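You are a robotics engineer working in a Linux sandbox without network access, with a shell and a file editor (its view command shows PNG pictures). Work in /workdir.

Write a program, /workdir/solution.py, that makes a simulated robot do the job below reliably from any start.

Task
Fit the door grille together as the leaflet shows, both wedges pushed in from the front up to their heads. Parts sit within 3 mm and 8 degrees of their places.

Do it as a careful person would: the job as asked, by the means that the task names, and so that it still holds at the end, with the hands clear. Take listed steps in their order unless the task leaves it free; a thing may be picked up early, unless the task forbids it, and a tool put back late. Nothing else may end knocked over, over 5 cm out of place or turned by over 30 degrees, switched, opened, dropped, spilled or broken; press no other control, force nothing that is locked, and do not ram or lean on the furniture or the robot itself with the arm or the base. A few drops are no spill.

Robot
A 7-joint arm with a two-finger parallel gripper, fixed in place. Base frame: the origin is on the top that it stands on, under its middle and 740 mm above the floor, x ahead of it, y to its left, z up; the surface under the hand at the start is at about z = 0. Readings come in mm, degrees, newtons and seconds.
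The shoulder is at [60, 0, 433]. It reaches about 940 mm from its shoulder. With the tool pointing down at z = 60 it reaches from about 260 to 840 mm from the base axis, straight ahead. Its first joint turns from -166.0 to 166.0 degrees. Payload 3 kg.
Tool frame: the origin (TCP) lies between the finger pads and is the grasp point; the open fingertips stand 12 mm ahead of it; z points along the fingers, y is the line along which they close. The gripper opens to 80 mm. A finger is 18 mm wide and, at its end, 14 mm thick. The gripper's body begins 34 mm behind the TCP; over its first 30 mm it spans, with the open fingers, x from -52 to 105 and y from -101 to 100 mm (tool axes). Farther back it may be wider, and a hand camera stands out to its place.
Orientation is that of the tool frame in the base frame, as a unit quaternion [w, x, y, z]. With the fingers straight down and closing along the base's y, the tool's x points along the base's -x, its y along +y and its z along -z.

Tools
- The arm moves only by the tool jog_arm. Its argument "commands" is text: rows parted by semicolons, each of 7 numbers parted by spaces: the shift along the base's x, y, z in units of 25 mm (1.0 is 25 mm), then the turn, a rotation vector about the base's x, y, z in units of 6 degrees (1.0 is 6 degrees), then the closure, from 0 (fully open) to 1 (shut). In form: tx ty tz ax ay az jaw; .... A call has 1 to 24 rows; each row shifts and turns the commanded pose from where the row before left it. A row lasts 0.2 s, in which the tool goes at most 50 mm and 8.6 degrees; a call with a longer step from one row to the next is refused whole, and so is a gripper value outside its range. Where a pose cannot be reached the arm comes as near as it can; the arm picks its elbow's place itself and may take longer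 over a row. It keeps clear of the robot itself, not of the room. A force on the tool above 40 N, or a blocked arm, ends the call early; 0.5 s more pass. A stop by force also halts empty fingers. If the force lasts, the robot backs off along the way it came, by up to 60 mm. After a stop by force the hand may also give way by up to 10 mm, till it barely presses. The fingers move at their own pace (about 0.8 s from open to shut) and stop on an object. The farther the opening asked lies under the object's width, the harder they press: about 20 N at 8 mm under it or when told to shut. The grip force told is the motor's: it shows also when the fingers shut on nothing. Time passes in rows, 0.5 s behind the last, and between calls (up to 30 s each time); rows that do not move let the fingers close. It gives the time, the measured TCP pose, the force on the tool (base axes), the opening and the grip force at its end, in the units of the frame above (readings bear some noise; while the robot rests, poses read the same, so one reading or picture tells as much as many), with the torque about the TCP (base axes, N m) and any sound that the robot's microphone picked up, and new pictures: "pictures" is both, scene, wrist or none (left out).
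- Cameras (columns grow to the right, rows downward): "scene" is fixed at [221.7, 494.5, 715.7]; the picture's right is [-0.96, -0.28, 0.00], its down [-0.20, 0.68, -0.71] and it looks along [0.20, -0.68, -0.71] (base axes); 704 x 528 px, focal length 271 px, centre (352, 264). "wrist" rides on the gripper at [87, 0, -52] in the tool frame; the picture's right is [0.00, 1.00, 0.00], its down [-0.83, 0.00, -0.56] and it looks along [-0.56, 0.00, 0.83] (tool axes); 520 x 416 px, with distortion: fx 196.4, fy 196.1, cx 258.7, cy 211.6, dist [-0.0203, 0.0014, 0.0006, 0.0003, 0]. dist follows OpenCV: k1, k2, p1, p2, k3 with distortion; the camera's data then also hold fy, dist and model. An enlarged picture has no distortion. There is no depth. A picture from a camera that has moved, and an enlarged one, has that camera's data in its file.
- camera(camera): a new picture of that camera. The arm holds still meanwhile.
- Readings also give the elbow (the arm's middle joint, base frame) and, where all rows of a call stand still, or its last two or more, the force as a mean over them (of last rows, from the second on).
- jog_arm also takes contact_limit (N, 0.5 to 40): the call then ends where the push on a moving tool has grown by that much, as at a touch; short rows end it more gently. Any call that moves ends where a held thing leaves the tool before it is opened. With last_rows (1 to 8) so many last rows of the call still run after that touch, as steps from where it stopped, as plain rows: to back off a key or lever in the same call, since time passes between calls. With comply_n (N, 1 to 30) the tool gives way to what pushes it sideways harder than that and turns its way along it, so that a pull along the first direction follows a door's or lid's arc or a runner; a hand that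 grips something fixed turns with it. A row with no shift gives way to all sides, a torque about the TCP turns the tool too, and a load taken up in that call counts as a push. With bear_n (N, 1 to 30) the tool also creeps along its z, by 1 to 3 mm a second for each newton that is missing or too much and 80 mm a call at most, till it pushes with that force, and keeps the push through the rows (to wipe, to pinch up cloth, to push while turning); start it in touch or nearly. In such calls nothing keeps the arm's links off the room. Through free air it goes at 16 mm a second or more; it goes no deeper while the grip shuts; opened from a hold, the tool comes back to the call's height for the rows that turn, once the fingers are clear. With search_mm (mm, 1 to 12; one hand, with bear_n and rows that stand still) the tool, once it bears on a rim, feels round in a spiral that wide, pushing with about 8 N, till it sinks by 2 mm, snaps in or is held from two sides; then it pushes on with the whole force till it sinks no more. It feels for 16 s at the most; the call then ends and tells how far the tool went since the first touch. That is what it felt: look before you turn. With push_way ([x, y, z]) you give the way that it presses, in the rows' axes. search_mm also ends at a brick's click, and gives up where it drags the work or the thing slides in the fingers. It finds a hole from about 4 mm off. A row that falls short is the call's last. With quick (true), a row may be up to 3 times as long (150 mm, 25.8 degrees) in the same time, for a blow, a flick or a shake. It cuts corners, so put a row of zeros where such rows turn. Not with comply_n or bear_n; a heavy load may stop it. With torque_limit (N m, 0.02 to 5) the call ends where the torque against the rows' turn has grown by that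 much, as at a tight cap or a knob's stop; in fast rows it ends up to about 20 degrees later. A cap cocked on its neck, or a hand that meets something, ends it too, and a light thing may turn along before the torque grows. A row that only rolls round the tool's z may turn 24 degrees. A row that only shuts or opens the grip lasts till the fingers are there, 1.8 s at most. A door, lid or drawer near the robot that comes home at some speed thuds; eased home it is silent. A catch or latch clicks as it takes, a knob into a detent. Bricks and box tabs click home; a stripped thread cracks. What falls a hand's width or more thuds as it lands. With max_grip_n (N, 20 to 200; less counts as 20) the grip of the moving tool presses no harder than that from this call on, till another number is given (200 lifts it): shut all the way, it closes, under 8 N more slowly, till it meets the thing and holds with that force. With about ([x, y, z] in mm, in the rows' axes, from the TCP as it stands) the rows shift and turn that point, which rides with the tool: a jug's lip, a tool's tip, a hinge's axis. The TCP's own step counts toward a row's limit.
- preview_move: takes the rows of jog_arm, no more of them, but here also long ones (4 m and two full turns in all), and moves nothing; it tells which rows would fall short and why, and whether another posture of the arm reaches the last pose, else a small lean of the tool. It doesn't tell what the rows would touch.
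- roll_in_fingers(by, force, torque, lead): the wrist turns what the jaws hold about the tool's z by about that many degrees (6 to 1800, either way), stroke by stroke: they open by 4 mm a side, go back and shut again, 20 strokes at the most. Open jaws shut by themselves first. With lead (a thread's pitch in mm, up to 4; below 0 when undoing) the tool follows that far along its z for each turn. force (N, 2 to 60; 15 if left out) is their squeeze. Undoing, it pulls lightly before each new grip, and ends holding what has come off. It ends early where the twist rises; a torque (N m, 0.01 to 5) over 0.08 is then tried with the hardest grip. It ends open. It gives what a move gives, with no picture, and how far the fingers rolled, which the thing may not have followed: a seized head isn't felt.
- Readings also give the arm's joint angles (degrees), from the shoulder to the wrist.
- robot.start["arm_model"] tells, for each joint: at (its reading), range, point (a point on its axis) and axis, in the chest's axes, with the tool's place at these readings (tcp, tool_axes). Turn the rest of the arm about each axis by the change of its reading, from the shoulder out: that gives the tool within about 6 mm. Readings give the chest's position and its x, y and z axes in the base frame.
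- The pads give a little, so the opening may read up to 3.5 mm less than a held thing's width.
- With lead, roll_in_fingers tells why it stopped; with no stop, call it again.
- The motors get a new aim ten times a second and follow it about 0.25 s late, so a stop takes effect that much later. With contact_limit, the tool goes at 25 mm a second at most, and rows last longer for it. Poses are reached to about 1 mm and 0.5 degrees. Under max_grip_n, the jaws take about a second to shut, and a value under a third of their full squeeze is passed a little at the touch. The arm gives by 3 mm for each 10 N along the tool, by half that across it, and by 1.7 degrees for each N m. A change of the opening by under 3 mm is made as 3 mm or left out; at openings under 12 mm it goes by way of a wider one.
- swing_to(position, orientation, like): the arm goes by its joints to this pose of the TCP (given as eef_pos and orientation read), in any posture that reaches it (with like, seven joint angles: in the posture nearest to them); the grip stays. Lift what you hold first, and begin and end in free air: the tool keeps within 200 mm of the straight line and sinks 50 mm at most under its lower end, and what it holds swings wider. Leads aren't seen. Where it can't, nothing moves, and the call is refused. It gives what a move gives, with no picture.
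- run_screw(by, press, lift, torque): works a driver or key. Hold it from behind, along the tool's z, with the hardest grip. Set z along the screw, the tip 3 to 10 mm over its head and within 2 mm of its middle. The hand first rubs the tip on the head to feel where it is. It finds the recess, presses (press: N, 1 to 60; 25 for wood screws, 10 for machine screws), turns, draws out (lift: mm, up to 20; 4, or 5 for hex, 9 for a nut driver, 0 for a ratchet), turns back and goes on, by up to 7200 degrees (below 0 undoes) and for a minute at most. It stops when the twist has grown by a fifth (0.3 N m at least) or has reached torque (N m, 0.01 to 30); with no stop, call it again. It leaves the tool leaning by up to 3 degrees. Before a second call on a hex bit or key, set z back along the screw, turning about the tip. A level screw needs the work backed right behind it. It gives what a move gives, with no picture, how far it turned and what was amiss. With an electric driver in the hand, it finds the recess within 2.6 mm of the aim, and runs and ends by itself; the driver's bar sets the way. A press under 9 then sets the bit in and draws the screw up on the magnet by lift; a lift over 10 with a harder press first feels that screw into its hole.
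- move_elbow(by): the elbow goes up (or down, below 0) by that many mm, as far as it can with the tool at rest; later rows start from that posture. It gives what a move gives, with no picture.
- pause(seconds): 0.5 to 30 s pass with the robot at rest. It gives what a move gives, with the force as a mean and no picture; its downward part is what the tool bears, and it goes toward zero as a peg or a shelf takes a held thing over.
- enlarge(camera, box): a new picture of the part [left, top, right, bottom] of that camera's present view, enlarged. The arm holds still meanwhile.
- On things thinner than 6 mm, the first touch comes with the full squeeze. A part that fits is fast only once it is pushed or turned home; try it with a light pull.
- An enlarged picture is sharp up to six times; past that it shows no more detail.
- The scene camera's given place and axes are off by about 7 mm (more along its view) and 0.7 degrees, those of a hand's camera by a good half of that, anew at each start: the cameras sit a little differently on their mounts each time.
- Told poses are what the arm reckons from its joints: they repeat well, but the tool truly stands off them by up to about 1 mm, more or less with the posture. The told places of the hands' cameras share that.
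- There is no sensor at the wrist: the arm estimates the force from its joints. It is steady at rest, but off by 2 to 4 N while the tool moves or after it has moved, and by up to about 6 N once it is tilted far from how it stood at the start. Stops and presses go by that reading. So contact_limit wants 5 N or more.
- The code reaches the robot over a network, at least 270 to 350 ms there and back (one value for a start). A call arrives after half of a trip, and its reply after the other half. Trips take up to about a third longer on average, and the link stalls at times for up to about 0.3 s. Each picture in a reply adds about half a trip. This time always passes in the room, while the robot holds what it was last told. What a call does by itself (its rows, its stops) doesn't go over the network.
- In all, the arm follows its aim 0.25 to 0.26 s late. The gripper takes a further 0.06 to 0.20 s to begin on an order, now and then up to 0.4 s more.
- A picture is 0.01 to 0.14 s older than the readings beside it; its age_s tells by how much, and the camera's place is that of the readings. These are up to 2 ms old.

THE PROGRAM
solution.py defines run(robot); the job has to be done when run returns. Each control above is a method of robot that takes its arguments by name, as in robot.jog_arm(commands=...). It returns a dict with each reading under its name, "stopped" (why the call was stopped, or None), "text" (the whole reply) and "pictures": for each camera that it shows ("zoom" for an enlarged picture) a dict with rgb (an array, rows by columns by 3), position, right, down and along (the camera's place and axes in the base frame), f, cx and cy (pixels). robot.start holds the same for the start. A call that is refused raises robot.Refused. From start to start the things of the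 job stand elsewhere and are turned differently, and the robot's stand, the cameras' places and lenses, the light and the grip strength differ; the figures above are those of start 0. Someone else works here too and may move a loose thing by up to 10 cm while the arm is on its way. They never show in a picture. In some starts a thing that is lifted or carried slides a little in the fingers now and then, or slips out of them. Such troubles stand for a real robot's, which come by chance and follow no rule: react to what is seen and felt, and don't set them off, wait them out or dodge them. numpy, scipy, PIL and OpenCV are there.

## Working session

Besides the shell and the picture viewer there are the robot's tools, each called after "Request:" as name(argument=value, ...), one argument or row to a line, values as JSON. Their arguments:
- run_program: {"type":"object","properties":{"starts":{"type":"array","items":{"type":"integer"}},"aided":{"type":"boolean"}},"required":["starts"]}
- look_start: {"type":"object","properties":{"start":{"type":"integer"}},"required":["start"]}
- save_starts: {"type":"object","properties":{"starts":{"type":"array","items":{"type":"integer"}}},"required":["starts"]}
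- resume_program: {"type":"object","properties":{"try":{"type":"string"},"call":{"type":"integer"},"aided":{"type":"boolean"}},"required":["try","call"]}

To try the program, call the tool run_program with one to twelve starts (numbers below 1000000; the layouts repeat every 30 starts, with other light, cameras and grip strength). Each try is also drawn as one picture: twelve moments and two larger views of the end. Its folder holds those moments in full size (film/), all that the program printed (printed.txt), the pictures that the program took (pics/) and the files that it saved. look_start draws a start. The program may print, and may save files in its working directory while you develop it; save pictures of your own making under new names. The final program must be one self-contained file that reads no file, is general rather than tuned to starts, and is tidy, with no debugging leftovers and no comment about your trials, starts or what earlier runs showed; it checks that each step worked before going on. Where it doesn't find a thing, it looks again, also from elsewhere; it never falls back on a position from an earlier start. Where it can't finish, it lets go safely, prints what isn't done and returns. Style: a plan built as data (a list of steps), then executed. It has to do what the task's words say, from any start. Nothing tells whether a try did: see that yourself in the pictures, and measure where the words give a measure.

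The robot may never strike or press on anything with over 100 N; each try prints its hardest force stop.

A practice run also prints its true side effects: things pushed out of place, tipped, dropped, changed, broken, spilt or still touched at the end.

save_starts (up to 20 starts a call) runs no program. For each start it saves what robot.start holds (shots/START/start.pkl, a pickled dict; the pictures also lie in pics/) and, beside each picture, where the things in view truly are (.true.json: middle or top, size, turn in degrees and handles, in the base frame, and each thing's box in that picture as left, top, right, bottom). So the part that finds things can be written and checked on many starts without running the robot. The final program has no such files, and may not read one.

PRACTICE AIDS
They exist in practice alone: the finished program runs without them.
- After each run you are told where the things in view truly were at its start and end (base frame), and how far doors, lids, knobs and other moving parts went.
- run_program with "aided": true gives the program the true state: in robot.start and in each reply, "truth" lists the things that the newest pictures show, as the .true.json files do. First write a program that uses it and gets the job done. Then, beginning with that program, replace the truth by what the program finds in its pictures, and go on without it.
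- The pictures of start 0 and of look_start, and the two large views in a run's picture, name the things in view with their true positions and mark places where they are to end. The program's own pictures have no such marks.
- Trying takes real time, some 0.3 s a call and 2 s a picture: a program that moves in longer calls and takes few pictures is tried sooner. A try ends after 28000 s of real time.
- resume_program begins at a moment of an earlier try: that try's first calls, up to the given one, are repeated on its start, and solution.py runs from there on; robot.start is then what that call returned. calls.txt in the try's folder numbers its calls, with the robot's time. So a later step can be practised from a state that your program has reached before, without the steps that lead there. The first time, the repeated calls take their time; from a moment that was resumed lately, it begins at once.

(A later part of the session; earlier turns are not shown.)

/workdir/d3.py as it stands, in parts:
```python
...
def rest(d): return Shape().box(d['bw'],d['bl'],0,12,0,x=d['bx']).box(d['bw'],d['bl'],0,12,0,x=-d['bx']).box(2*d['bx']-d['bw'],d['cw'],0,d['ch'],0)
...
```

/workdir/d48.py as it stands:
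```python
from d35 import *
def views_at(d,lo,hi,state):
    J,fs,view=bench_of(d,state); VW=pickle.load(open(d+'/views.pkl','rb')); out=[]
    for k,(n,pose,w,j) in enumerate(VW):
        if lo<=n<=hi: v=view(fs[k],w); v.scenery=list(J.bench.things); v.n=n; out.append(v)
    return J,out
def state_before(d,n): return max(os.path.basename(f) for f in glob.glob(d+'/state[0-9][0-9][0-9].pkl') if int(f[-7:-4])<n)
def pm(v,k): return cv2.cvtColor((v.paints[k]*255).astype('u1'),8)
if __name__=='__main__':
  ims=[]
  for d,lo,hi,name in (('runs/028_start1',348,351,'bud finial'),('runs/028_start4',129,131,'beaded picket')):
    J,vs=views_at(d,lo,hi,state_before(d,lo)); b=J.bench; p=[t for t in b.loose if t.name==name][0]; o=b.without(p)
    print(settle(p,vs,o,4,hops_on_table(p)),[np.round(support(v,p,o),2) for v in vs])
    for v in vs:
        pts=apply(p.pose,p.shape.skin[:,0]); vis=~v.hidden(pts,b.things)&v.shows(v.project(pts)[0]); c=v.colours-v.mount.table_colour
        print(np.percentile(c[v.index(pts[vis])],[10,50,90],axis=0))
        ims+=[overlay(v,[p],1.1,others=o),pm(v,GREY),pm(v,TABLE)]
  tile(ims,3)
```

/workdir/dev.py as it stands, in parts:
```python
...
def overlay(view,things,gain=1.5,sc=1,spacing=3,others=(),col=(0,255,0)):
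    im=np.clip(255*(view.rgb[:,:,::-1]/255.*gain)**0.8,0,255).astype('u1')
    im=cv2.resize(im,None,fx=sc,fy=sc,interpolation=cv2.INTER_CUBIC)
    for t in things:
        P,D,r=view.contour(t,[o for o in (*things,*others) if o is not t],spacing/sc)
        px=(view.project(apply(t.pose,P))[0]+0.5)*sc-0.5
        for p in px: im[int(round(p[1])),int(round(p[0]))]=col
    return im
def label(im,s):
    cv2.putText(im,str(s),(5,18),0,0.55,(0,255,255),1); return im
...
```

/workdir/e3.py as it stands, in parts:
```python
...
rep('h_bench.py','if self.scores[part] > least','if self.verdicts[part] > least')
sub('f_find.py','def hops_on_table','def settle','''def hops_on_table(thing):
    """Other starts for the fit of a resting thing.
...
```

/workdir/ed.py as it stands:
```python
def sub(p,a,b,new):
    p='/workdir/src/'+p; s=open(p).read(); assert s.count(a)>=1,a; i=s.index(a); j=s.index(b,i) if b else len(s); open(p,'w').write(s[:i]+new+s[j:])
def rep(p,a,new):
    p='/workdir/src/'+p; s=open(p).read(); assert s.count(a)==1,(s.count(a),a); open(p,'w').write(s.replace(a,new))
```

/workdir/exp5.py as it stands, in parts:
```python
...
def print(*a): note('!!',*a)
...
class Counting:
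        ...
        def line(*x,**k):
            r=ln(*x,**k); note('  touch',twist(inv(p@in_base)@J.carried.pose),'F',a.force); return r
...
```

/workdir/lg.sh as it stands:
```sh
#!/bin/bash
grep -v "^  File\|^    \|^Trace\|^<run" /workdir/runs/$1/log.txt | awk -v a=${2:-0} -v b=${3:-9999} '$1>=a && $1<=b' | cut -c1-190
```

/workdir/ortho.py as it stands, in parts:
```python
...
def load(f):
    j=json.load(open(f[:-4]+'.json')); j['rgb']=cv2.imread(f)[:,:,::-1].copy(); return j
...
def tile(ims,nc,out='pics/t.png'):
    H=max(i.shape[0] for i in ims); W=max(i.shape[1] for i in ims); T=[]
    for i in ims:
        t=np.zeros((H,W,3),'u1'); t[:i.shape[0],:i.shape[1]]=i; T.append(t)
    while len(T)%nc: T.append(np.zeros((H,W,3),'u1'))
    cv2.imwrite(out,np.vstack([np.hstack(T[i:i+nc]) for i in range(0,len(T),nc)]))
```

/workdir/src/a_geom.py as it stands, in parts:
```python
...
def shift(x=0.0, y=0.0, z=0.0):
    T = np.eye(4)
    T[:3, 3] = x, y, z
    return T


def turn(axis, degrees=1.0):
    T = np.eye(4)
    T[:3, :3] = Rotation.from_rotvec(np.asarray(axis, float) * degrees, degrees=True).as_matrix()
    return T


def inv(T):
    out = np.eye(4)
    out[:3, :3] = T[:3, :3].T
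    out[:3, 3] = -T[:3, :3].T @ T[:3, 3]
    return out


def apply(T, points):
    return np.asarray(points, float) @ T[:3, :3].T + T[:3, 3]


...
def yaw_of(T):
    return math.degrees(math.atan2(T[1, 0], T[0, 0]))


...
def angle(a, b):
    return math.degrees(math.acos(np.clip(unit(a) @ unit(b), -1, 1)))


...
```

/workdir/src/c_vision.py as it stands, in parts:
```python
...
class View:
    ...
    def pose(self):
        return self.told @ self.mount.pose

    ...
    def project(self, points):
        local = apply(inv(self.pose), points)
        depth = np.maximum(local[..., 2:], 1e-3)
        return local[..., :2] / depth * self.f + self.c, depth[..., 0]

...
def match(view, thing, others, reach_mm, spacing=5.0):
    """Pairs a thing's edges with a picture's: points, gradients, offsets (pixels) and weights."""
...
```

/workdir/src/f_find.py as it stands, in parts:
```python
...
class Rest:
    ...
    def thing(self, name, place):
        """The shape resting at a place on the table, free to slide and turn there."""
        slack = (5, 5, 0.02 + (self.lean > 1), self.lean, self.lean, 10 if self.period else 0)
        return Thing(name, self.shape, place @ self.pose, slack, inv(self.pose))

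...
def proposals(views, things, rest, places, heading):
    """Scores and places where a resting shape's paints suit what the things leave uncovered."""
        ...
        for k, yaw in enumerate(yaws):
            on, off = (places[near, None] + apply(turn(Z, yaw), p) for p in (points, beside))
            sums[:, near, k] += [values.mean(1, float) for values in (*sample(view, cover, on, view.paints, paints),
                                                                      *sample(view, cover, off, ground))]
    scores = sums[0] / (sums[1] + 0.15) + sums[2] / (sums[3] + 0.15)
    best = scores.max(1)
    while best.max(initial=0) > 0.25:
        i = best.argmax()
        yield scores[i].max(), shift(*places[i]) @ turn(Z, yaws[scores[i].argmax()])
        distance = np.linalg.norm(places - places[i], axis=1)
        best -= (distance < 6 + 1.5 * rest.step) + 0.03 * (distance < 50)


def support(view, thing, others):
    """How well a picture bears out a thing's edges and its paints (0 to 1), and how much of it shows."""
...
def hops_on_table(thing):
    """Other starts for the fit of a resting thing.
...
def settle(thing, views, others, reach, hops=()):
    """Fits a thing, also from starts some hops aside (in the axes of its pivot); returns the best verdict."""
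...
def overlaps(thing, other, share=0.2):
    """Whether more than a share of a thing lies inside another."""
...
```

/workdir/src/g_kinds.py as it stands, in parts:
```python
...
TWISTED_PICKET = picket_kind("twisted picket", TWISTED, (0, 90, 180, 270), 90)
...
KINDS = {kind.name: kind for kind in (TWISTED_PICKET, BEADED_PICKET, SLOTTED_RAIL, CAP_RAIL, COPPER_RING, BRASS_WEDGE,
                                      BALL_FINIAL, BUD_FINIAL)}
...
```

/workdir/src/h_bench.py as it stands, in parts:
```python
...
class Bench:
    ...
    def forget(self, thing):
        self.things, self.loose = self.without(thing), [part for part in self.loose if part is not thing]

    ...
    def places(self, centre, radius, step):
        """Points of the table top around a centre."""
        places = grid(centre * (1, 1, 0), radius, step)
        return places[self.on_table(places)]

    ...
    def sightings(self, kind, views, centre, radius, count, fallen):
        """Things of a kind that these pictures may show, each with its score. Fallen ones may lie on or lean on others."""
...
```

```bash
cd /workdir; for s in 18 14; do echo == $s; ./ev.sh 035_start$s 0 600 | cut -c1-170; done; cat ev.sh
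```

```text
== 18
65  examine brass wedge 0.69 [334 -68 9.5] TRUE [-0.3 0.6 0.5] tilt 0/0
65 TAKE slotted rail [292 -372 16] cost 6.5 tilt 0  to [403 -302]
83 INJECT slotted rail [-30 -226 25]
85 !! left twisted: it has left the fingers
95  examine slotted rail 0.77 [-29 -229 3.9] TRUE [-0.6 0.8 0.1] tilt 0/0
95 TAKE twisted [403 -672 95] cost 0.8 tilt 1 
120 TAKE twisted [442 -710 95] cost 1.3 tilt 10 
131 INJECT twisted [-41 33 371]
133 !! right twisted: it has left the fingers
144  examine twisted 0.30 [35 59 14] TRUE [-3.7 -4.8 -7.3] tilt 90/96
171  examine twisted PHANTOM [-340 -131 76] TRUE [-298 111 23] tilt 0/31
195  examine twisted 0.42 [36 62 16] TRUE [-1.6 -3.1 -8.5] tilt 90/83
195 TAKE twisted [155 -461 16] cost 17.4 tilt 10 
200 !! right twisted: it is no longer where it was
200 DRAG twisted [36 61 13] to [43 48 7.0] tool [36 57 35] [0 -0.4 -0.9] cost 67
206 !! right twisted: it is no longer where it was
212  examine twisted 0.51 [34 65 7.9] TRUE [-0.5 -0.2 -0.9] tilt 90/91
212 !! right twisted: there is no way to take it
217  examine twisted 0.36 [36 58 16] TRUE [-3.9 -6.5 -9.0] tilt 90/84
217 !! right twisted: there is no way to take it
217 TAKE twisted [157 -458 16] cost 16.9 tilt 14 
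229 !! right twisted: the fingers did not close on it
229 TAKE twisted [157 -458 17] cost 23.7 tilt 20 
243  examine twisted 0.52 [37 59 7.0] TRUE [-0.3 0.2 0] tilt 90/90
243 !! right twisted: it is no longer where it was
243 DRAG twisted [37 59 7.0] to [253 102 7.0] tool [116 71 27] [0.2 -0.3 -0.9] cost 45
258  examine twisted PHANTOM [253 102 7.0] TRUE [169 -111 0] tilt 90/89
268  examine twisted 0.55 [53 62 6.9] TRUE [-0.9 0.5 0.1] tilt 90/89
268 TAKE twisted [142 -448 7.0] cost 42.5 tilt 36 makeshift to [-204 -342]
289 TAKE twisted [-115 -342 7.0] cost 12.8 tilt 15 
322 TAKE beaded [365 -633 95] cost 0.9 tilt 0 
336 INJECT beaded [-1.2 -51 438]
338 !! beaded: it has left the fingers
348  examine beaded 0.65 [12 27 34] TRUE [-0.2 0.8 0.5] tilt 113/112
348 DRAG beaded [12 27 34] to [-14 42 10] tool [-3.5 56 49] [0.1 -0.4 -0.9] cost 55
365 EXC SystemError('cpu')
== 14
35 TAKE slotted rail [296 340 16] cost 6.5 tilt 0  to [233 472]
51 INJECT slotted rail [-26 -227 26]
53 !! left twisted: it has left the fingers
63  examine slotted rail 0.73 [-27 -227 3.5] TRUE [-1.6 0.5 0.5] tilt 0/1
63 TAKE twisted [603 472 95] cost 0.8 tilt 0 
88 TAKE twisted [643 511 95] cost 0.8 tilt 1 
98 INJECT twisted [-155 9.8 397]
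100 !! right twisted: it has left the fingers
110  examine twisted 0.43 [-255 -45 14] TRUE [0.4 -1.3 -6.8] tilt 90/85
118  examine twisted 0.37 [35 -172 7.0] TRUE [179 -61 92] tilt 0/89
138  examine twisted 0.23 [34 -131 57] TRUE [150 -32 42] tilt 0/49
138 TAKE twisted [523 503 14] cost 12.1 tilt 14 
148 !! right twisted: the fingers met something
148 DRAG twisted [-255 -46 9.2] to [-255 -16 7.0] tool [-256 -39 30] [-0.1 0.2 -1.0] cost 68
167  examine twisted 0.58 [-256 -15 7.0] TRUE [-2.3 1.0 0] tilt 90/90
167 DRAG twisted [-256 -15 7.0] to [-243 -22 7.0] tool [-250 -12 28] [0.2 0.1 -1.0] cost 65
184  examine twisted 0.55 [-245 -20 6.2] TRUE [-1.7 0.8 0.8] tilt 90/89
184 TAKE twisted [533 479 6.0] cost 32.5 tilt 0 makeshift to [417 458]
197 INJECT twisted [-228 -163 108]
199 !! right twisted: it has left the fingers
208  examine twisted 0.61 [-197 -137 7.0] TRUE [-1.6 1.5 0] tilt 90/89
208 TAKE twisted [417 528 7.0] cost 23.5 tilt 13 
216 !! right twisted: the fingers met something
216 DRAG twisted [-197 -138 7.0] to [-160 -203 7.0] tool [-197 -138 26] [0 0 -1.0] cost 17
230  examine twisted 0.68 [-165 -200 6.8] TRUE [-2.4 0.6 0.2] tilt 90/89
230 TAKE twisted [349 550 7.0] cost 11.3 tilt 15 
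240 INJECT twisted [17 -52 190]
242 !! right twisted: it has left the fingers
253  examine twisted 0.59 [58 -59 11] TRUE [-2.1 0.7 0.1] tilt 87/86
253 TAKE twisted [290 293 11] cost 13.7 tilt 16 
281 TAKE beaded [564 434 95] cost 0.9 tilt 0 
292 INJECT beaded [-235 35 214]
294 !! beaded: it has left the fingers
303  examine beaded 0.58 [-235 34 95] TRUE [-1.9 0.7 0] tilt 0/0
303 TAKE beaded [564 433 95] cost 0.9 tilt 0 
329 EXC SystemError('enough')
#!/bin/bash
./lg.sh $1 $2 $3 | grep -E "!!|INJECT|DRAG|TAKE|examine|REFUSED|left the tool|40 N|EXC" | sed 's/ picket//g; s/^\([0-9]*\) [0-9]*s/\1/' | cut -c1-140
```

```bash
cd /workdir; cat ov.py; ls runs/035_start15/o*.jpg | tr '\n' ' ' | sed 's/runs\/035_start15\///g'; python ov.py runs/035_start15 84 110 1
```

```text
import sys,glob,cv2
from ortho import tile
d,a,b=sys.argv[1],int(sys.argv[2]),int(sys.argv[3]); sc=float(sys.argv[4]) if len(sys.argv)>4 else 1
fs=[f for f in sorted(glob.glob(d+'/o*.jpg')) if a<=int(f.split('/')[-1][1:].split('_')[0])<=b]
ims=[]
for f in fs:
    im=cv2.resize(cv2.imread(f),None,fx=sc,fy=sc,interpolation=cv2.INTER_AREA); cv2.putText(im,f.split('/')[-1][1:-4],(5,im.shape[0]-8),0,0.5,(0,255,255),1); ims.append(im)
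tile(ims,min(len(ims),int(3/sc) if len(ims)!=4 else 2 if sc==1 else 4)); print(len(fs))
o038_000.jpg o038_001.jpg o042_002.jpg o042_003.jpg o047_004.jpg o047_005.jpg o063_006.jpg o063_007.jpg o067_008.jpg o067_009.jpg o085_010.jpg o085_011.jpg o093_012.jpg o093_013.jpg o109_014.jpg o109_015.jpg o113_016.jpg o113_017.jpg o125_018.jpg o125_019.jpg o129_020.jpg o129_021.jpg o135_022.jpg o135_023.jpg o141_024.jpg o141_025.jpg o144_026.jpg o144_027.jpg o155_028.jpg o155_029.jpg o160_030.jpg o160_031.jpg o164_032.jpg o164_033.jpg o168_034.jpg o168_035.jpg o176_036.jpg o176_037.jpg o180_038.jpg o180_039.jpg o185_040.jpg o185_041.jpg o188_042.jpg o188_043.jpg 6
```

View /workdir/pics/t.png

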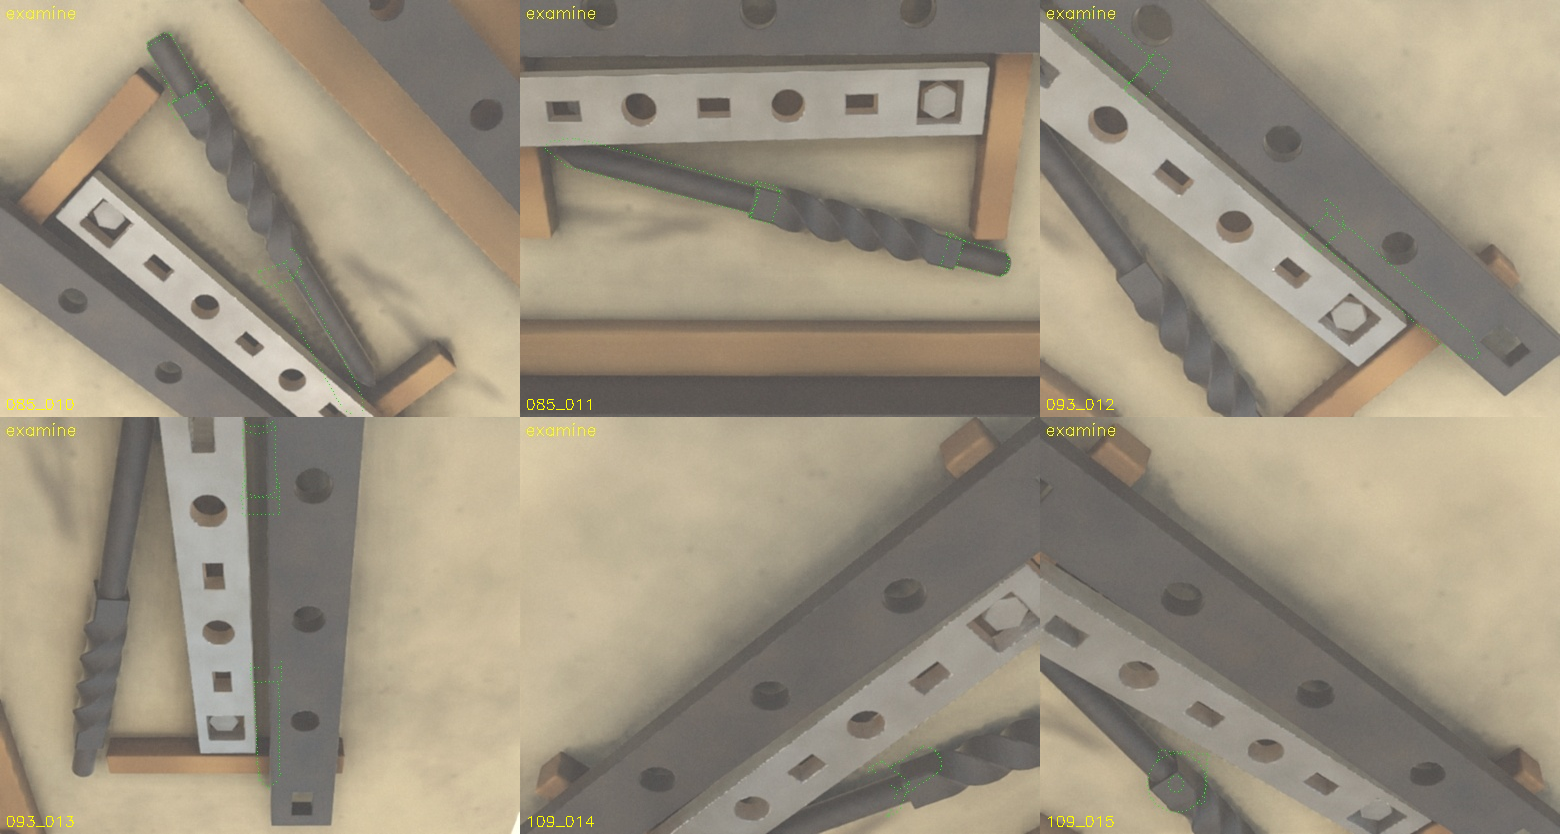

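```bash
cd /workdir; export OMP_NUM_THREADS=1 OPENBLAS_NUM_THREADS=1; cat > d66.py <<'E'
from d48 import *
import re
CASES=[]
for d in sorted(glob.glob('runs/03[345]_start*')):
    if not os.path.exists(d+'/views.pkl'): continue
    for l in open(d+'/log.txt'):
        m=re.match(r'(\d+) \d+s  examine (\w+ picket) (\S+) (.*)',l)
        if m:
            v=[float(x) for x in re.findall(r'-?\d+\.?\d*',m[4])]
            CASES.append((d,int(m[1]),m[2],m[3],np.array(v[:3]),np.array(v[3:6]),v[6:8]))
if __name__=='__main__':
    print(len(CASES))
    W=pickle.load(open('runs/035_start15/state109.pkl','rb')); print([t for t in W['truth'] if 'twist' in t['name']])
    J,vs=views_at('runs/035_start15',83,85,'state076.pkl'); b=J.bench; print([v.n for v in vs]); vs=vs[-2:]
    c=apply(b.base,(-11,-92,7))
    for sc,t in b.sightings(TWISTED_PICKET,vs,c,35,1,True): print(round(sc,2),apply(inv(b.base),t.middle),angle(t.pose[:3,2],Z),[np.round(support(v,t,b.things),2) for v in vs])
    r=TWISTED_PICKET.fallen[0]
    for k,(p,pl) in zip(range(6),proposals(vs,b.things,r,b.places(c,35,r.step),yaw_of(b.base))):
        t=r.thing('twisted picket',pl); o=[x.name for x in b.things if overlaps(t,x)]; s=settle(t,vs,b.things,1.6*r.step)
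        print(round(p,2),apply(inv(b.base),t.middle),o,round(s,2),[np.round(support(v,t,b.things),2) for v in vs])
E
python d66.py
```

```text
122Traceback (most recent call last):
  File "/workdir/d66.py", line 13, in <module>
    W=pickle.load(open('runs/035_start15/state109.pkl','rb')); print([t for t in W['truth'] if 'twist' in t['name']])
                  ~~~~^^^^^^^^^^^^^^^^^^^^^^^^^^^^^^^^^^^^^^
FileNotFoundError: [Errno 2] No such file or directory: 'runs/035_start15/state109.pkl'
```

```bash
cd /workdir; export OMP_NUM_THREADS=1 OPENBLAS_NUM_THREADS=1; ls runs/035_start15/*.pkl | tr '\n' ' '; sed -i 's/state109/state135/' d66.py; python d66.py
```

```text
runs/035_start15/state042.pkl runs/035_start15/state054.pkl runs/035_start15/state076.pkl runs/035_start15/state135.pkl runs/035_start15/state141.pkl runs/035_start15/state150.pkl runs/035_start15/state160.pkl runs/035_start15/state164.pkl runs/035_start15/state168.pkl runs/035_start15/state180.pkl runs/035_start15/state185.pkl runs/035_start15/state_end.pkl runs/035_start15/views.pkl 122
[{'name': 'twisted picket', 'centre': [480.0, 133.0, 7.0], 'size': [15.0, 15.0, 174.0], 'yaw': -106.0, 'tilt': 90, 'foot_top_z': [-2.0, 17.0]}, {'name': 'twisted picket', 'centre': [520.0, 45.0, 99.0], 'size': [15.0, 15.0, 174.0], 'yaw': -179.0, 'tilt': 0, 'foot_top_z': [12.0, 186.0]}]
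[83, 85]
0.31 [-10.61 -88.87   7.  ] 88.47942427650808 [array([0.34, 0.96, 1.  ]), array([0.3 , 0.95, 0.97])]
0.26 [  -6.94 -104.61   39.75] 113.09585060890235 [array([0.35, 0.6 , 1.  ]), array([0.41, 0.88, 0.97])]
0.3 [ -9.86 -92.39  16.62] 83.72786495341975 [array([0.29, 0.77, 1.  ]), array([0.5 , 0.95, 1.  ])]
1.01 [-10.55 -88.83   7.  ] [] 0.3 [array([0.34, 0.96, 1.  ]), array([0.29, 0.95, 0.97])]
0.99 [-24.44 -84.78   7.  ] [] 0.25 [array([0.29, 0.94, 0.99]), array([0.25, 0.93, 1.  ])]
0.98 [-38.66 -80.53   7.  ] [] 0.22 [array([0.29, 0.86, 0.97]), array([0.21, 0.87, 0.96])]
0.96 [ 21.17 -97.76   7.  ] [] 0.22 [array([0.25, 0.95, 0.93]), array([0.2 , 0.94, 0.83])]
0.96 [  7.46 -95.06   7.  ] [] 0.21 [array([0.23, 0.96, 0.98]), array([0.2 , 0.96, 0.88])]
0.65 [   6.5  -117.32    7.  ] [] 0.25 [array([0.33, 0.8 , 0.68]), array([0.26, 0.72, 0.33])]
```

```bash
cd /workdir; export OMP_NUM_THREADS=1 OPENBLAS_NUM_THREADS=1; cat > d67.py <<'E'
from d66 import *
J,vs=views_at('runs/035_start15',83,85,'state076.pkl'); b=J.bench; vs=vs[-2:]
c=apply(b.base,(-11,-92,7)); r=TWISTED_PICKET.fallen[0]; ims=[]
p,pl=next(proposals(vs,b.things,r,b.places(c,35,r.step),yaw_of(b.base)))
for f in (0,180):
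    t=r.thing('twisted picket',pl@turn(Z,f)); s=settle(t,vs,b.things,1.6*r.step,hops_on_table(t)); print(s,apply(inv(b.base),t.middle),[np.round(support(v,t,b.things),2) for v in vs])
    ims+=[overlay(v,[t],1.6,sc=1.5) for v in vs]
tile(ims,2)
E
python d67.py
```

```text
0.3012636334726379 [-10.55 -88.83   7.  ] [array([0.34, 0.96, 1.  ]), array([0.29, 0.95, 0.97])]
0.5280678982682069 [ -9.63 -88.05   7.  ] [array([0.53, 0.96, 1.  ]), array([0.57, 0.96, 1.  ])]
```

View /workdir/pics/t.png

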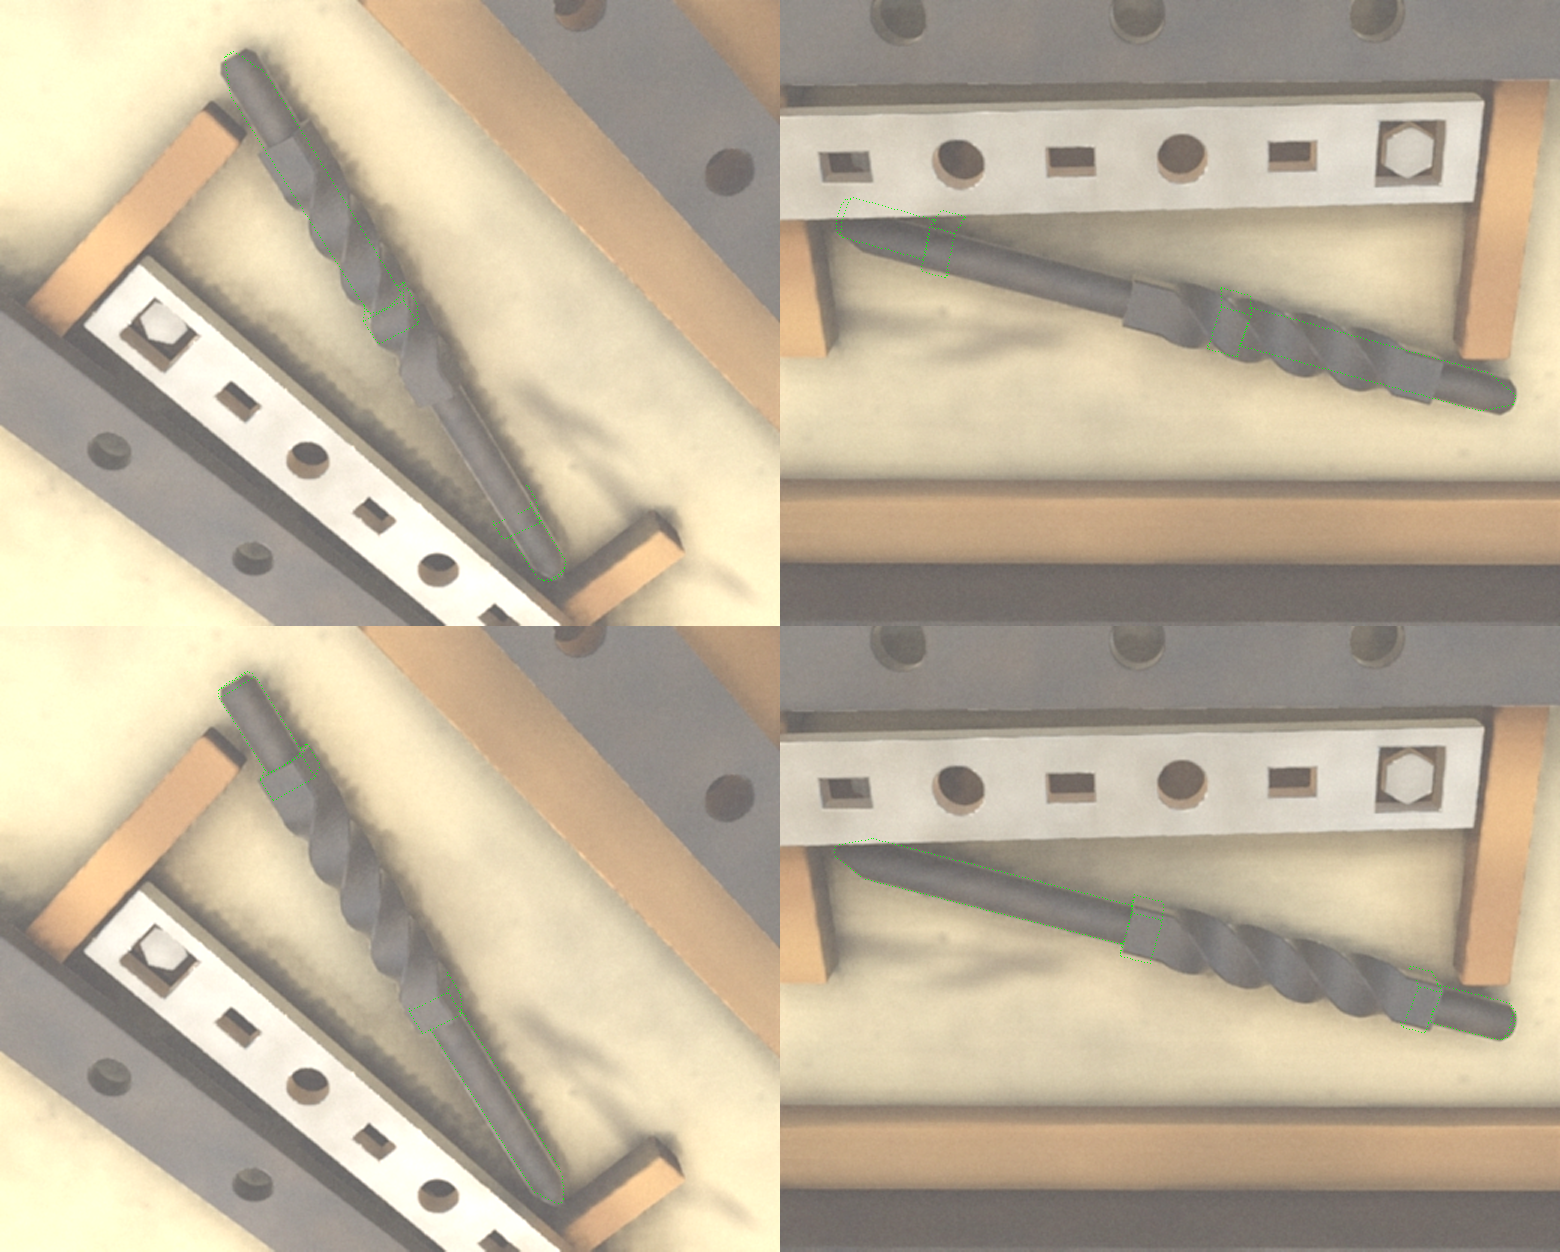

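```bash
cd /workdir; export OMP_NUM_THREADS=1 OPENBLAS_NUM_THREADS=1; cat > e4.py <<'E'
from ed import *
rep('f_find.py','''        yield scores[i].max(), shift(*places[i]) @ turn(Z, yaws[scores[i].argmax()])
''','''        score, place = scores[i].max(), shift(*places[i]) @ turn(Z, yaws[scores[i].argmax()])
        yield score, place
        if rest.period == 360 and scores[i, scores[i].argmax() - turns // 2] > score - 0.15:
            yield score, place @ turn(Z, 180)
''')
E
python e4.py; cat > d68.py <<'E'
from d66 import *
part=int(sys.argv[1]); out=[]; seen=set()
for ci,(d,n,name,sc,loc,off,tilts) in enumerate(CASES):
    key=(d,name,tuple((loc/12).round()))
    if key in seen and sc=='PHANTOM' or (sc!='PHANTOM' and float(sc)>0.6): continue
    seen.add(key)
    if ci%2!=part: continue
    J,vs=views_at(d,n-8,n,state_before(d,n)); b=J.bench; vs=vs[-2:]; c=apply(b.base,loc); T=c+off
    for p in list(b.loose):
        if p.name==name and (np.linalg.norm(p.middle-c)<100 or p.pose[2,2]<0.99): b.forget(p)
    for v in vs: v.scenery=list(b.things)
    t0=time.time(); res=sorted(b.sightings(KINDS[name],vs,c,35,1,True),key=lambda e:-e[0])
    rows=[(s,np.linalg.norm(t.middle-T),angle(t.pose[:3,2],Z),np.array([support(v,t,b.things) for v in vs])) for s,t in res]
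    out.append((ci,rows))
    print(ci,d[5:],n,name[:2],sc,'near' if np.linalg.norm(off)<35 else 'FAR ','t%d'%tilts[0],' | '.join('%.2f e%.0f t%.0f '%r[:3]+' '.join('%d,%d,%d'%tuple(100*x) for x in r[3]) for r in rows[:2]),'%.0fs'%(time.time()-t0),flush=True)
pickle.dump(out,open(f'bench{part}.pkl','wb'))
E
(python d68.py 0 > b0.txt 2>&1 &  python d68.py 1 > b1.txt 2>&1; wait); cat b0.txt b1.txt | sort -k6,6 -k1,1n | sed 's/_start/_/'
```

```text
15 033_14 128 be PHANTOM FAR  t0 0.13 e273 t109 10,90,97 25,94,85 | 0.12 e201 t8 19,81,96 15,94,88 13s
16 033_14 136 be PHANTOM FAR  t0 0.45 e262 t90 67,89,50 35,86,30 | 0.29 e233 t86 42,87,83 38,83,66 8s
17 033_14 160 be PHANTOM FAR  t0 0.38 e264 t87 51,82,37 57,86,58 | 0.31 e242 t91 53,82,35 46,82,61 7s
18 033_14 181 be PHANTOM FAR  t0 0.30 e281 t86 43,82,87 43,82,87 | 0.28 e272 t85 41,85,88 41,85,88 6s
19 033_14 259 be 0.44 FAR  t0 0.50 e239 t0 62,91,38 62,91,38 | 0.47 e231 t1 55,89,55 56,89,55 5s
21 033_15 114 tw 0.34 FAR  t0 0.32 e833 t101 42,95,50 40,95,49 | 0.26 e829 t90 35,95,59 34,95,57 7s
23 033_15 166 tw 0.33 FAR  t0 0.32 e555 t91 0,0,0 40,92,56 | 0.27 e596 t96 0,0,0 34,94,63 5s
24 033_15 168 tw 0.33 FAR  t0 0.30 e573 t114 38,93,53 38,92,53 | 0.30 e575 t104 36,93,58 36,92,58 6s
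25 033_15 170 tw 0.39 FAR  t0 0.35 e628 t93 43,92,51 42,92,51 | 0.33 e600 t64 40,94,59 41,93,59 6s
26 033_15 172 tw 0.36 FAR  t0 0.31 e580 t105 37,93,62 37,93,62 | 0.30 e568 t106 37,92,58 37,93,58 8s
27 033_15 174 tw 0.37 FAR  t0 0.35 e637 t89 42,92,50 43,92,50 | 0.29 e593 t88 36,94,62 35,93,62 6s
28 033_15 176 tw 0.36 FAR  t0 0.31 e569 t77 38,94,57 37,94,57 | 0.27 e601 t102 35,93,62 35,93,62 8s
29 033_15 178 tw 0.35 FAR  t0 0.28 e562 t101 36,93,63 36,93,63 | 0.27 e574 t91 35,93,65 34,93,65 6s
30 033_15 180 tw 0.35 FAR  t0 0.32 e606 t66 40,94,58 39,93,58 | 0.29 e608 t110 38,93,61 38,93,61 8s
35 034_0 133 tw PHANTOM FAR  t0  4s
36 034_0 141 tw 0.26 FAR  t0 0.22 e179 t86 38,77,35 27,83,83 | 0.21 e185 t90 32,69,36 28,80,83 9s
37 034_0 145 tw 0.29 FAR  t0 0.26 e196 t92 37,95,18 19,66,8 | 0.18 e195 t89 24,94,18 25,66,8 8s
38 034_0 149 tw 0.32 FAR  t0 0.28 e177 t90 35,83,58 35,81,33 | 0.26 e177 t90 31,88,37 35,86,17 8s
40 034_0 265 tw PHANTOM FAR  t0 0.20 e149 t49 54,88,48 21,59,64 | 0.12 e120 t117 31,93,51 20,59,88 9s
41 034_0 289 tw PHANTOM FAR  t0 0.22 e276 t48 40,49,13 44,75,17 | 0.19 e314 t90 13,56,13 41,61,26 9s
58 034_15 135 be PHANTOM FAR  t17 0.32 e270 t31 64,86,86 35,79,84 | 0.31 e290 t89 51,75,50 45,83,91 7s
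59 034_15 164 be 0.27 FAR  t17 0.22 e428 t76 26,85,60 32,92,92 | 0.20 e431 t85 28,90,55 25,92,95 12s
60 034_15 169 be 0.40 FAR  t17 0.32 e401 t2 49,85,42 46,84,42 | 0.30 e403 t23 44,85,27 44,85,25 11s
61 034_15 175 be 0.28 FAR  t17 0.17 e420 t86 31,82,98 14,78,66 | 0.14 e429 t98 27,86,100 12,80,81 12s
63 034_3 125 tw PHANTOM FAR  t0 0.20 e159 t33 35,93,88 14,20,49 | 0.17 e195 t108 42,94,60 21,88,84 7s
74 034_9 255 be PHANTOM FAR  t93 0.17 e133 t47 41,79,100 9,24,76 | 0.15 e127 t47 34,79,100 14,31,81 7s
78 035_0 240 be PHANTOM FAR  t0  3s
80 035_13 111 tw PHANTOM FAR  t0 0.08 e125 t22 66,44,65 17,21,78 | 0.07 e113 t21 60,43,72 17,12,86 5s
83 035_13 148 tw PHANTOM FAR  t0  1s
84 035_13 169 tw 0.36 FAR  t0 0.29 e313 t109 45,85,36 0,0,0 | 0.27 e314 t79 42,82,46 0,0,0 3s
85 035_13 184 tw PHANTOM FAR  t0  1s
88 035_13 205 tw 0.30 FAR  t90 0.40 e1 t91 43,94,95 46,87,97 | 0.34 e7 t98 34,90,96 48,83,99 8s
89 035_13 224 tw 0.35 FAR  t0 0.30 e180 t64 48,96,68 34,95,71 | 0.24 e180 t46 35,73,67 39,95,87 9s
90 035_13 238 tw PHANTOM FAR  t0  1s
91 035_13 249 tw 0.36 FAR  t0 0.29 e190 t90 40,83,60 44,13,2 | 0.25 e179 t90 35,86,47 56,0,1 8s
92 035_13 253 tw 0.32 FAR  t0 0.28 e187 t91 28,73,14 38,83,57 | 0.28 e183 t90 31,59,4 39,83,48 5s
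93 035_13 257 tw 0.41 FAR  t0 0.32 e190 t74 39,96,75 34,96,54 | 0.30 e197 t90 34,93,24 36,90,25 8s
95 035_14 118 tw 0.37 FAR  t0 0.28 e198 t97 35,96,39 55,95,25 | 0.27 e205 t90 38,87,33 42,70,6 8s
96 035_14 138 tw 0.23 FAR  t0 0.32 e186 t91 43,87,41 0,0,0 | 0.25 e183 t90 33,89,40 0,0,0 7s
104 035_15 93 tw 0.39 FAR  t90 0.50 e59 t89 56,95,19 58,94,38 | 0.42 e59 t90 36,94,16 52,94,40 7s
105 035_15 109 tw 0.41 FAR  t90 0.40 e88 t48 28,83,33 49,92,100 | 0.33 e60 t65 28,83,56 42,92,93 6s
106 035_15 160 tw 0.51 FAR  t90 0.45 e62 t104 59,95,46 48,84,18 | 0.45 e69 t90 54,95,40 17,94,16 8s
107 035_15 164 tw 0.46 FAR  t90 0.41 e72 t90 55,93,9 51,92,48 | 0.26 e74 t46 42,91,92 36,49,63 8s
109 035_15 176 tw 0.46 FAR  t90 0.36 e60 t93 41,86,19 53,87,50 | 0.33 e82 t91 37,95,34 55,96,8 6s
110 035_15 180 tw 0.30 FAR  t90 0.61 e2 t92 74,94,79 58,94,67 | 0.50 e6 t94 73,95,79 31,94,66 7s
114 035_18 171 tw PHANTOM FAR  t0  3s
119 035_18 258 tw PHANTOM FAR  t90  2s
0 033_13 81 tw 0.58 near t90 0.35 e20 t91 43,89,78 40,85,82 | 0.31 e12 t78 38,87,68 39,80,86 7s
1 033_13 124 tw 0.32 near t90 0.46 e1 t90 49,95,100 51,94,100 | 0.32 e12 t90 35,92,99 35,92,100 7s
2 033_13 143 tw 0.34 near t90 0.58 e2 t90 62,93,100 63,94,100 | 0.32 e2 t89 36,85,100 39,88,100 8s
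3 033_13 157 tw 0.37 near t90 0.47 e1 t90 55,95,100 50,93,100 | 0.35 e1 t90 39,94,100 41,90,100 8s
4 033_13 172 tw 0.33 near t90 0.53 e1 t90 57,91,100 59,95,100 | 0.37 e0 t89 42,89,100 41,91,100 3s
5 033_13 187 tw 0.49 near t90 0.46 e5 t86 46,94,100 54,93,100 | 0.39 e40 t66 42,84,100 49,93,100 7s
6 033_13 205 tw 0.42 near t90 0.52 e2 t90 55,95,100 63,91,84 | 0.40 e21 t90 45,92,88 47,91,79 8s
7 033_13 224 tw 0.38 near t90 0.54 e2 t90 60,93,100 60,94,100 | 0.36 e16 t91 38,91,93 48,82,99 9s
8 033_13 238 tw 0.36 near t90 0.52 e1 t91 64,95,100 53,93,100 | 0.40 e21 t90 46,91,89 42,90,89 8s
9 033_13 270 tw 0.34 near t90 0.49 e2 t89 45,95,96 61,92,96 | 0.34 e27 t90 34,95,84 42,88,86 7s
10 033_13 284 tw 0.56 near t90 0.51 e1 t90 52,95,100 68,92,83 | 0.39 e2 t91 41,93,100 56,91,85 8s
11 033_13 299 tw 0.60 near t90 0.58 e2 t90 66,95,100 60,93,100 | 0.57 e2 t90 65,95,100 57,94,100 8s
13 033_13 330 tw 0.59 near t90 0.55 e1 t90 66,92,100 56,95,100 | 0.36 e74 t32 37,15,51 53,89,100 9s
14 033_13 345 tw 0.53 near t90 0.54 e1 t90 52,95,100 68,92,100 | 0.32 e12 t82 33,80,100 46,95,100 8s
22 033_15 133 tw 0.55 near t0 0.53 e1 t0 69,91,92 61,89,92 | 0.47 e0 t0 62,90,92 60,88,92 6s
32 033_18 135 tw 0.47 near t76 0.39 e7 t80 39,92,95 49,92,90 | 0.33 e10 t96 37,86,89 47,84,79 8s
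34 034_0 90 tw 0.48 near t0 0.38 e1 t0 55,94,100 45,95,100 | 0.26 e24 t1 34,95,92 29,95,90 6s
42 034_0 306 tw 0.36 near t0 0.48 e1 t0 61,90,100 62,94,100 | 0.29 e8 t1 43,93,100 36,89,100 7s
43 034_0 329 tw 0.34 near t0 0.43 e2 t0 58,92,100 53,91,100 | 0.27 e8 t0 38,88,100 37,91,100 8s
47 034_0 466 be 0.59 near t72 0.55 e2 t71 67,92,100 61,88,88 | 0.53 e2 t71 64,91,100 64,88,88 11s
49 034_1 133 tw 0.59 near t107 0.59 e1 t106 73,93,100 52,93,100 | 0.57 e1 t106 74,93,100 48,92,100 9s
52 034_10 80 tw 0.56 near t0 0.56 e2 t0 61,86,94 68,86,92 | 0.45 e2 t0 59,86,94 71,86,92 2s
53 034_10 126 tw 0.53 near t86 0.55 e3 t86 56,95,98 61,91,99 | 0.27 e31 t99 31,91,83 28,91,88 8s
54 034_10 205 be 0.36 near t0 0.50 e2 t0 74,85,100 71,76,100 | 0.30 e9 t0 68,83,100 22,56,100 4s
56 034_14 108 tw 0.46 near t87 0.62 e3 t86 66,94,100 64,95,100 | 0.58 e3 t86 63,93,100 63,95,100 9s
57 034_14 153 tw 0.59 near t87 0.59 e5 t88 63,93,100 62,93,100 | 0.54 e6 t89 58,94,99 57,94,99 4s
62 034_3 79 tw 0.56 near t0 0.56 e1 t0 60,90,93 63,90,92 | 0.47 e1 t0 60,90,93 63,91,92 3s
64 034_3 133 tw 0.47 near t0 0.39 e2 t0 50,91,100 49,94,100 | 0.29 e25 t1 37,92,91 35,94,92 6s
65 034_3 181 be 0.59 near t93 0.50 e2 t93 64,91,100 64,90,100 | 0.28 e36 t110 32,90,100 42,89,98 8s
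67 034_3 218 be 0.60 near t93 0.57 e2 t93 68,93,99 61,91,94 | 0.56 e2 t93 69,94,99 62,91,94 4s
69 034_9 83 tw 0.38 near t90 0.59 e1 t90 68,92,99 63,88,76 | 0.55 e2 t90 67,91,100 62,88,77 7s
70 034_9 134 tw 0.56 near t97 0.55 e1 t97 59,94,100 57,94,100 | 0.53 e1 t97 59,94,100 56,94,100 9s
71 034_9 159 tw 0.55 near t90 0.54 e1 t90 66,94,100 49,95,100 | 0.47 e1 t90 53,94,100 48,94,100 8s
72 034_9 172 tw 0.58 near t90 0.58 e1 t90 64,92,100 59,94,100 | 0.57 e1 t90 64,92,100 59,94,100 3s
76 034_9 275 be 0.59 near t93 0.57 e1 t93 68,86,100 73,92,100 | 0.55 e1 t93 67,85,100 72,92,100 9s
77 035_0 117 tw 0.47 near t80 0.47 e2 t80 56,95,100 53,95,100 | 0.32 e9 t103 38,95,97 41,83,88 9s
79 035_0 248 be 0.59 near t0 0.52 e1 t0 68,88,100 64,90,100 | 0.27 e7 t0 36,88,98 34,85,97 3s
81 035_13 119 tw 0.52 near t0 0.44 e1 t0 55,87,100 60,90,100 | 0.32 e22 t1 42,84,92 47,85,92 7s
82 035_13 140 tw 0.36 near t90 0.59 e1 t90 62,94,100 68,95,100 | 0.52 e1 t90 56,93,100 59,95,100 9s
87 035_13 195 tw 0.34 near t90 0.58 e1 t90 61,93,100 65,95,100 | 0.33 e4 t90 37,89,100 39,90,100 10s
94 035_14 110 tw 0.43 near t90 0.61 e2 t90 62,94,100 69,91,88 | 0.58 e2 t90 58,94,100 67,90,87 4s
97 035_14 167 tw 0.58 near t90 0.59 e2 t90 66,91,100 59,94,100 | 0.32 e5 t90 36,86,100 36,89,100 7s
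98 035_14 184 tw 0.55 near t90 0.55 e2 t90 56,96,100 59,94,100 | 0.42 e27 t82 45,91,90 46,89,88 9s
101 035_14 253 tw 0.59 near t87 0.55 e2 t86 66,93,100 59,94,100 | 0.35 e7 t82 52,94,100 36,79,100 8s
102 035_14 303 be 0.58 near t0 0.58 e2 t0 74,83,93 71,74,93 | 0.48 e2 t0 74,83,93 71,74,93 3s
103 035_15 85 tw 0.40 near t90 0.53 e1 t90 52,96,100 57,95,99 | 0.34 e22 t90 39,87,95 38,89,94 3s
113 035_18 144 tw 0.30 near t90 0.56 e0 t90 60,96,95 60,95,87 | 0.55 e0 t90 60,96,95 60,95,87 3s
115 035_18 195 tw 0.42 near t90 0.59 e1 t90 66,95,92 56,94,71 | 0.33 e15 t90 38,92,95 31,93,75 4s
116 035_18 212 tw 0.51 near t90 0.54 e0 t90 51,96,87 65,94,86 | 0.53 e1 t90 51,96,89 67,94,86 4s
117 035_18 217 tw 0.36 near t90 0.47 e0 t90 46,95,77 57,96,96 | 0.32 e9 t85 24,92,85 48,96,99 9s
118 035_18 243 tw 0.52 near t90 0.51 e0 t90 51,95,99 58,94,100 | 0.49 e0 t90 54,95,99 50,93,100 8s
120 035_18 268 tw 0.55 near t90 0.53 e1 t90 56,95,99 59,95,91 | 0.52 e1 t91 54,95,99 60,95,91 3s
```

```bash
cd /workdir; export OMP_NUM_THREADS=1 OPENBLAS_NUM_THREADS=1; cat > d69.py <<'E'
from d48 import *
d='runs/035_start15'; J,vs=views_at(d,100,136,'state135.pkl'); b=J.bench
print([(v.n,v.name) for v in vs])
p=[t for t in J.fitted.values()][0]
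J2,v2=views_at('runs/035_start17',60,130,'state_end.pkl'); print([(v.n,v.name) for v in v2])
use=[v for v in vs if 124<=v.n<=135]
tile([overlay(v,[p],1.9,sc=1) for v in use],3)
E
python d69.py
```

```text
[(101, '126_zoom.png'), (103, '128_zoom.png'), (105, '130_zoom.png'), (107, '133_zoom.png'), (109, '135_zoom.png'), (112, '139_zoom.png'), (113, '140_zoom.png'), (124, '151_zoom.png'), (125, '152_zoom.png'), (128, '156_zoom.png'), (129, '157_zoom.png'), (134, '162_zoom.png'), (135, '163_zoom.png')]
[(62, '080_zoom.png'), (64, '082_zoom.png'), (66, '085_zoom.png'), (68, '087_zoom.png'), (71, '091_zoom.png'), (72, '092_zoom.png'), (85, '107_zoom.png'), (87, '109_zoom.png'), (89, '112_zoom.png'), (91, '114_zoom.png'), (94, '117_zoom.png'), (95, '118_zoom.png'), (104, '128_zoom.png'), (105, '129_zoom.png'), (108, '133_zoom.png'), (109, '134_zoom.png'), (114, '139_zoom.png'), (115, '140_zoom.png'), (118, '144_zoom.png'), (119, '145_zoom.png'), (129, '156_zoom.png'), (130, '157_zoom.png')]
```

View /workdir/pics/t.png

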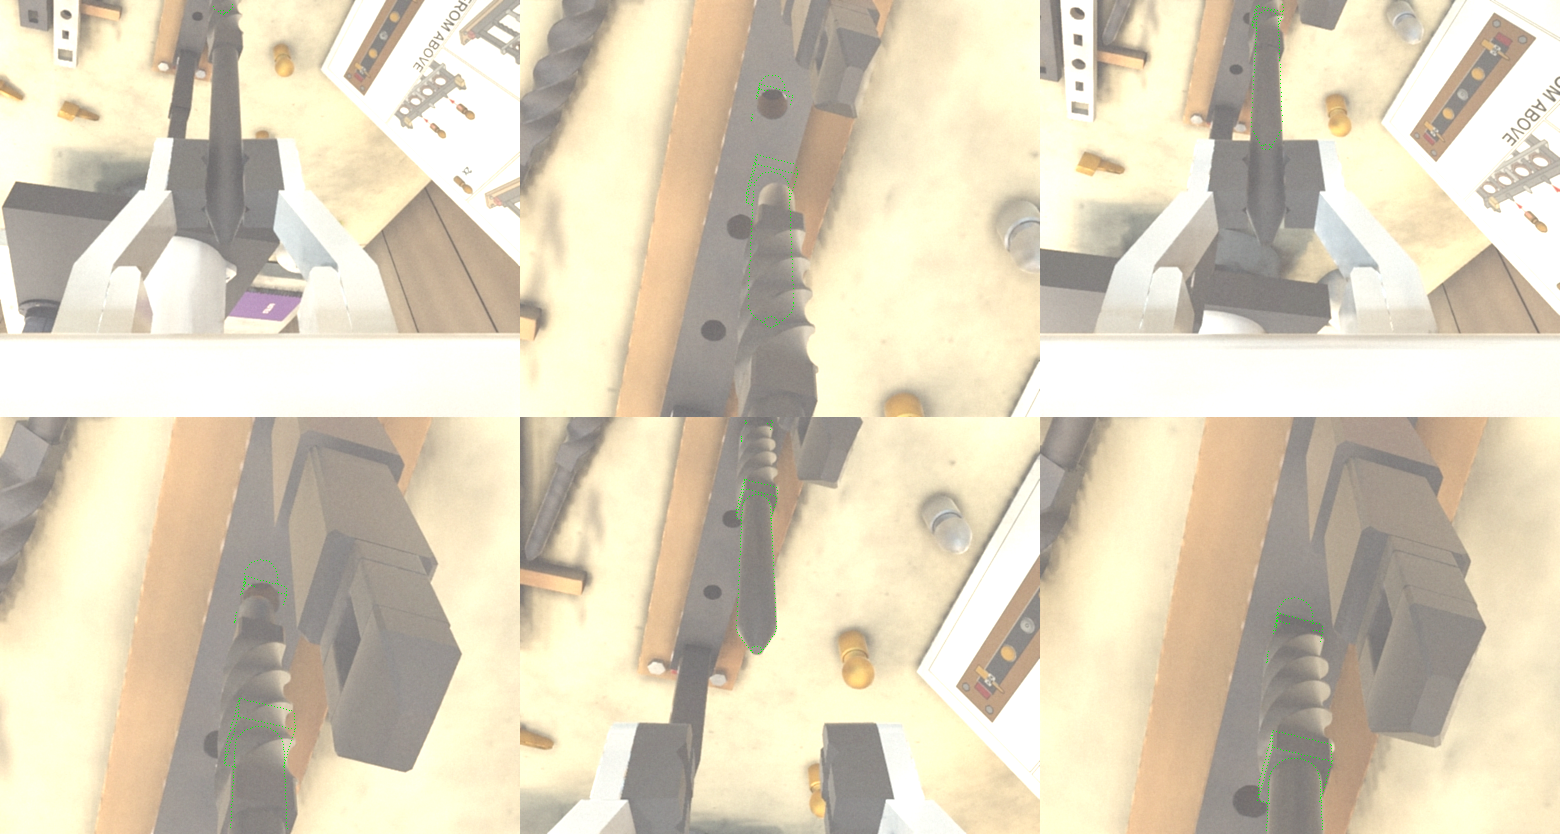

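```bash
cd /workdir; export OMP_NUM_THREADS=1 OPENBLAS_NUM_THREADS=1; cat > d70.py <<'E'
from d66 import *
def rectified(v,t,sc=8):
    eye=apply(inv(t.pose),v.pose[:3,3]); a=math.degrees(math.atan2(eye[1],eye[0]))
    z,y=np.meshgrid(np.arange(0,120,1/sc),np.arange(-12,12,1/sc)); P=apply(t.pose@turn(Z,a),np.dstack([0*z,y,z]))
    px=v.project(P)[0].astype('f4'); im=cv2.remap(v.rgb[:,:,::-1].copy(),px,None,cv2.INTER_CUBIC); im=np.clip((im.astype(float)-30)*2.2,0,255).astype('u1')
    for k in range(0,120,10): cv2.line(im,(k*sc,0),(k*sc,10),(0,0,255)); cv2.putText(im,str(k),(k*sc+2,20),0,0.4,(0,0,255))
    return label(im,'%.0f'%angle(eye-(0,0,60),Z))
D=[]
for ci in (2,7,11,56,72,82,87,103,120,97):
    d,n,name,sc,loc,off,tilts=CASES[ci]; J,vs=views_at(d,n-8,n,state_before(d,n)); b=J.bench; vs=vs[-2:]; c=apply(b.base,loc)
    for p in list(b.loose):
        if p.name==name and (np.linalg.norm(p.middle-c)<100 or p.pose[2,2]<0.99): b.forget(p)
    s,t=max(b.sightings(KINDS[name],vs,c,35,1,True),key=lambda e:e[0]); D.append((ci,t.pose,t.slack,t.pivot))
    D[-1]+=([rectified(v,t) for v in vs],)
pickle.dump(D,open('tw.pkl','wb')); tile([im for e in D[:6] for im in e[-1]],2)
E
python d70.py
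```

```text
(no output)
```

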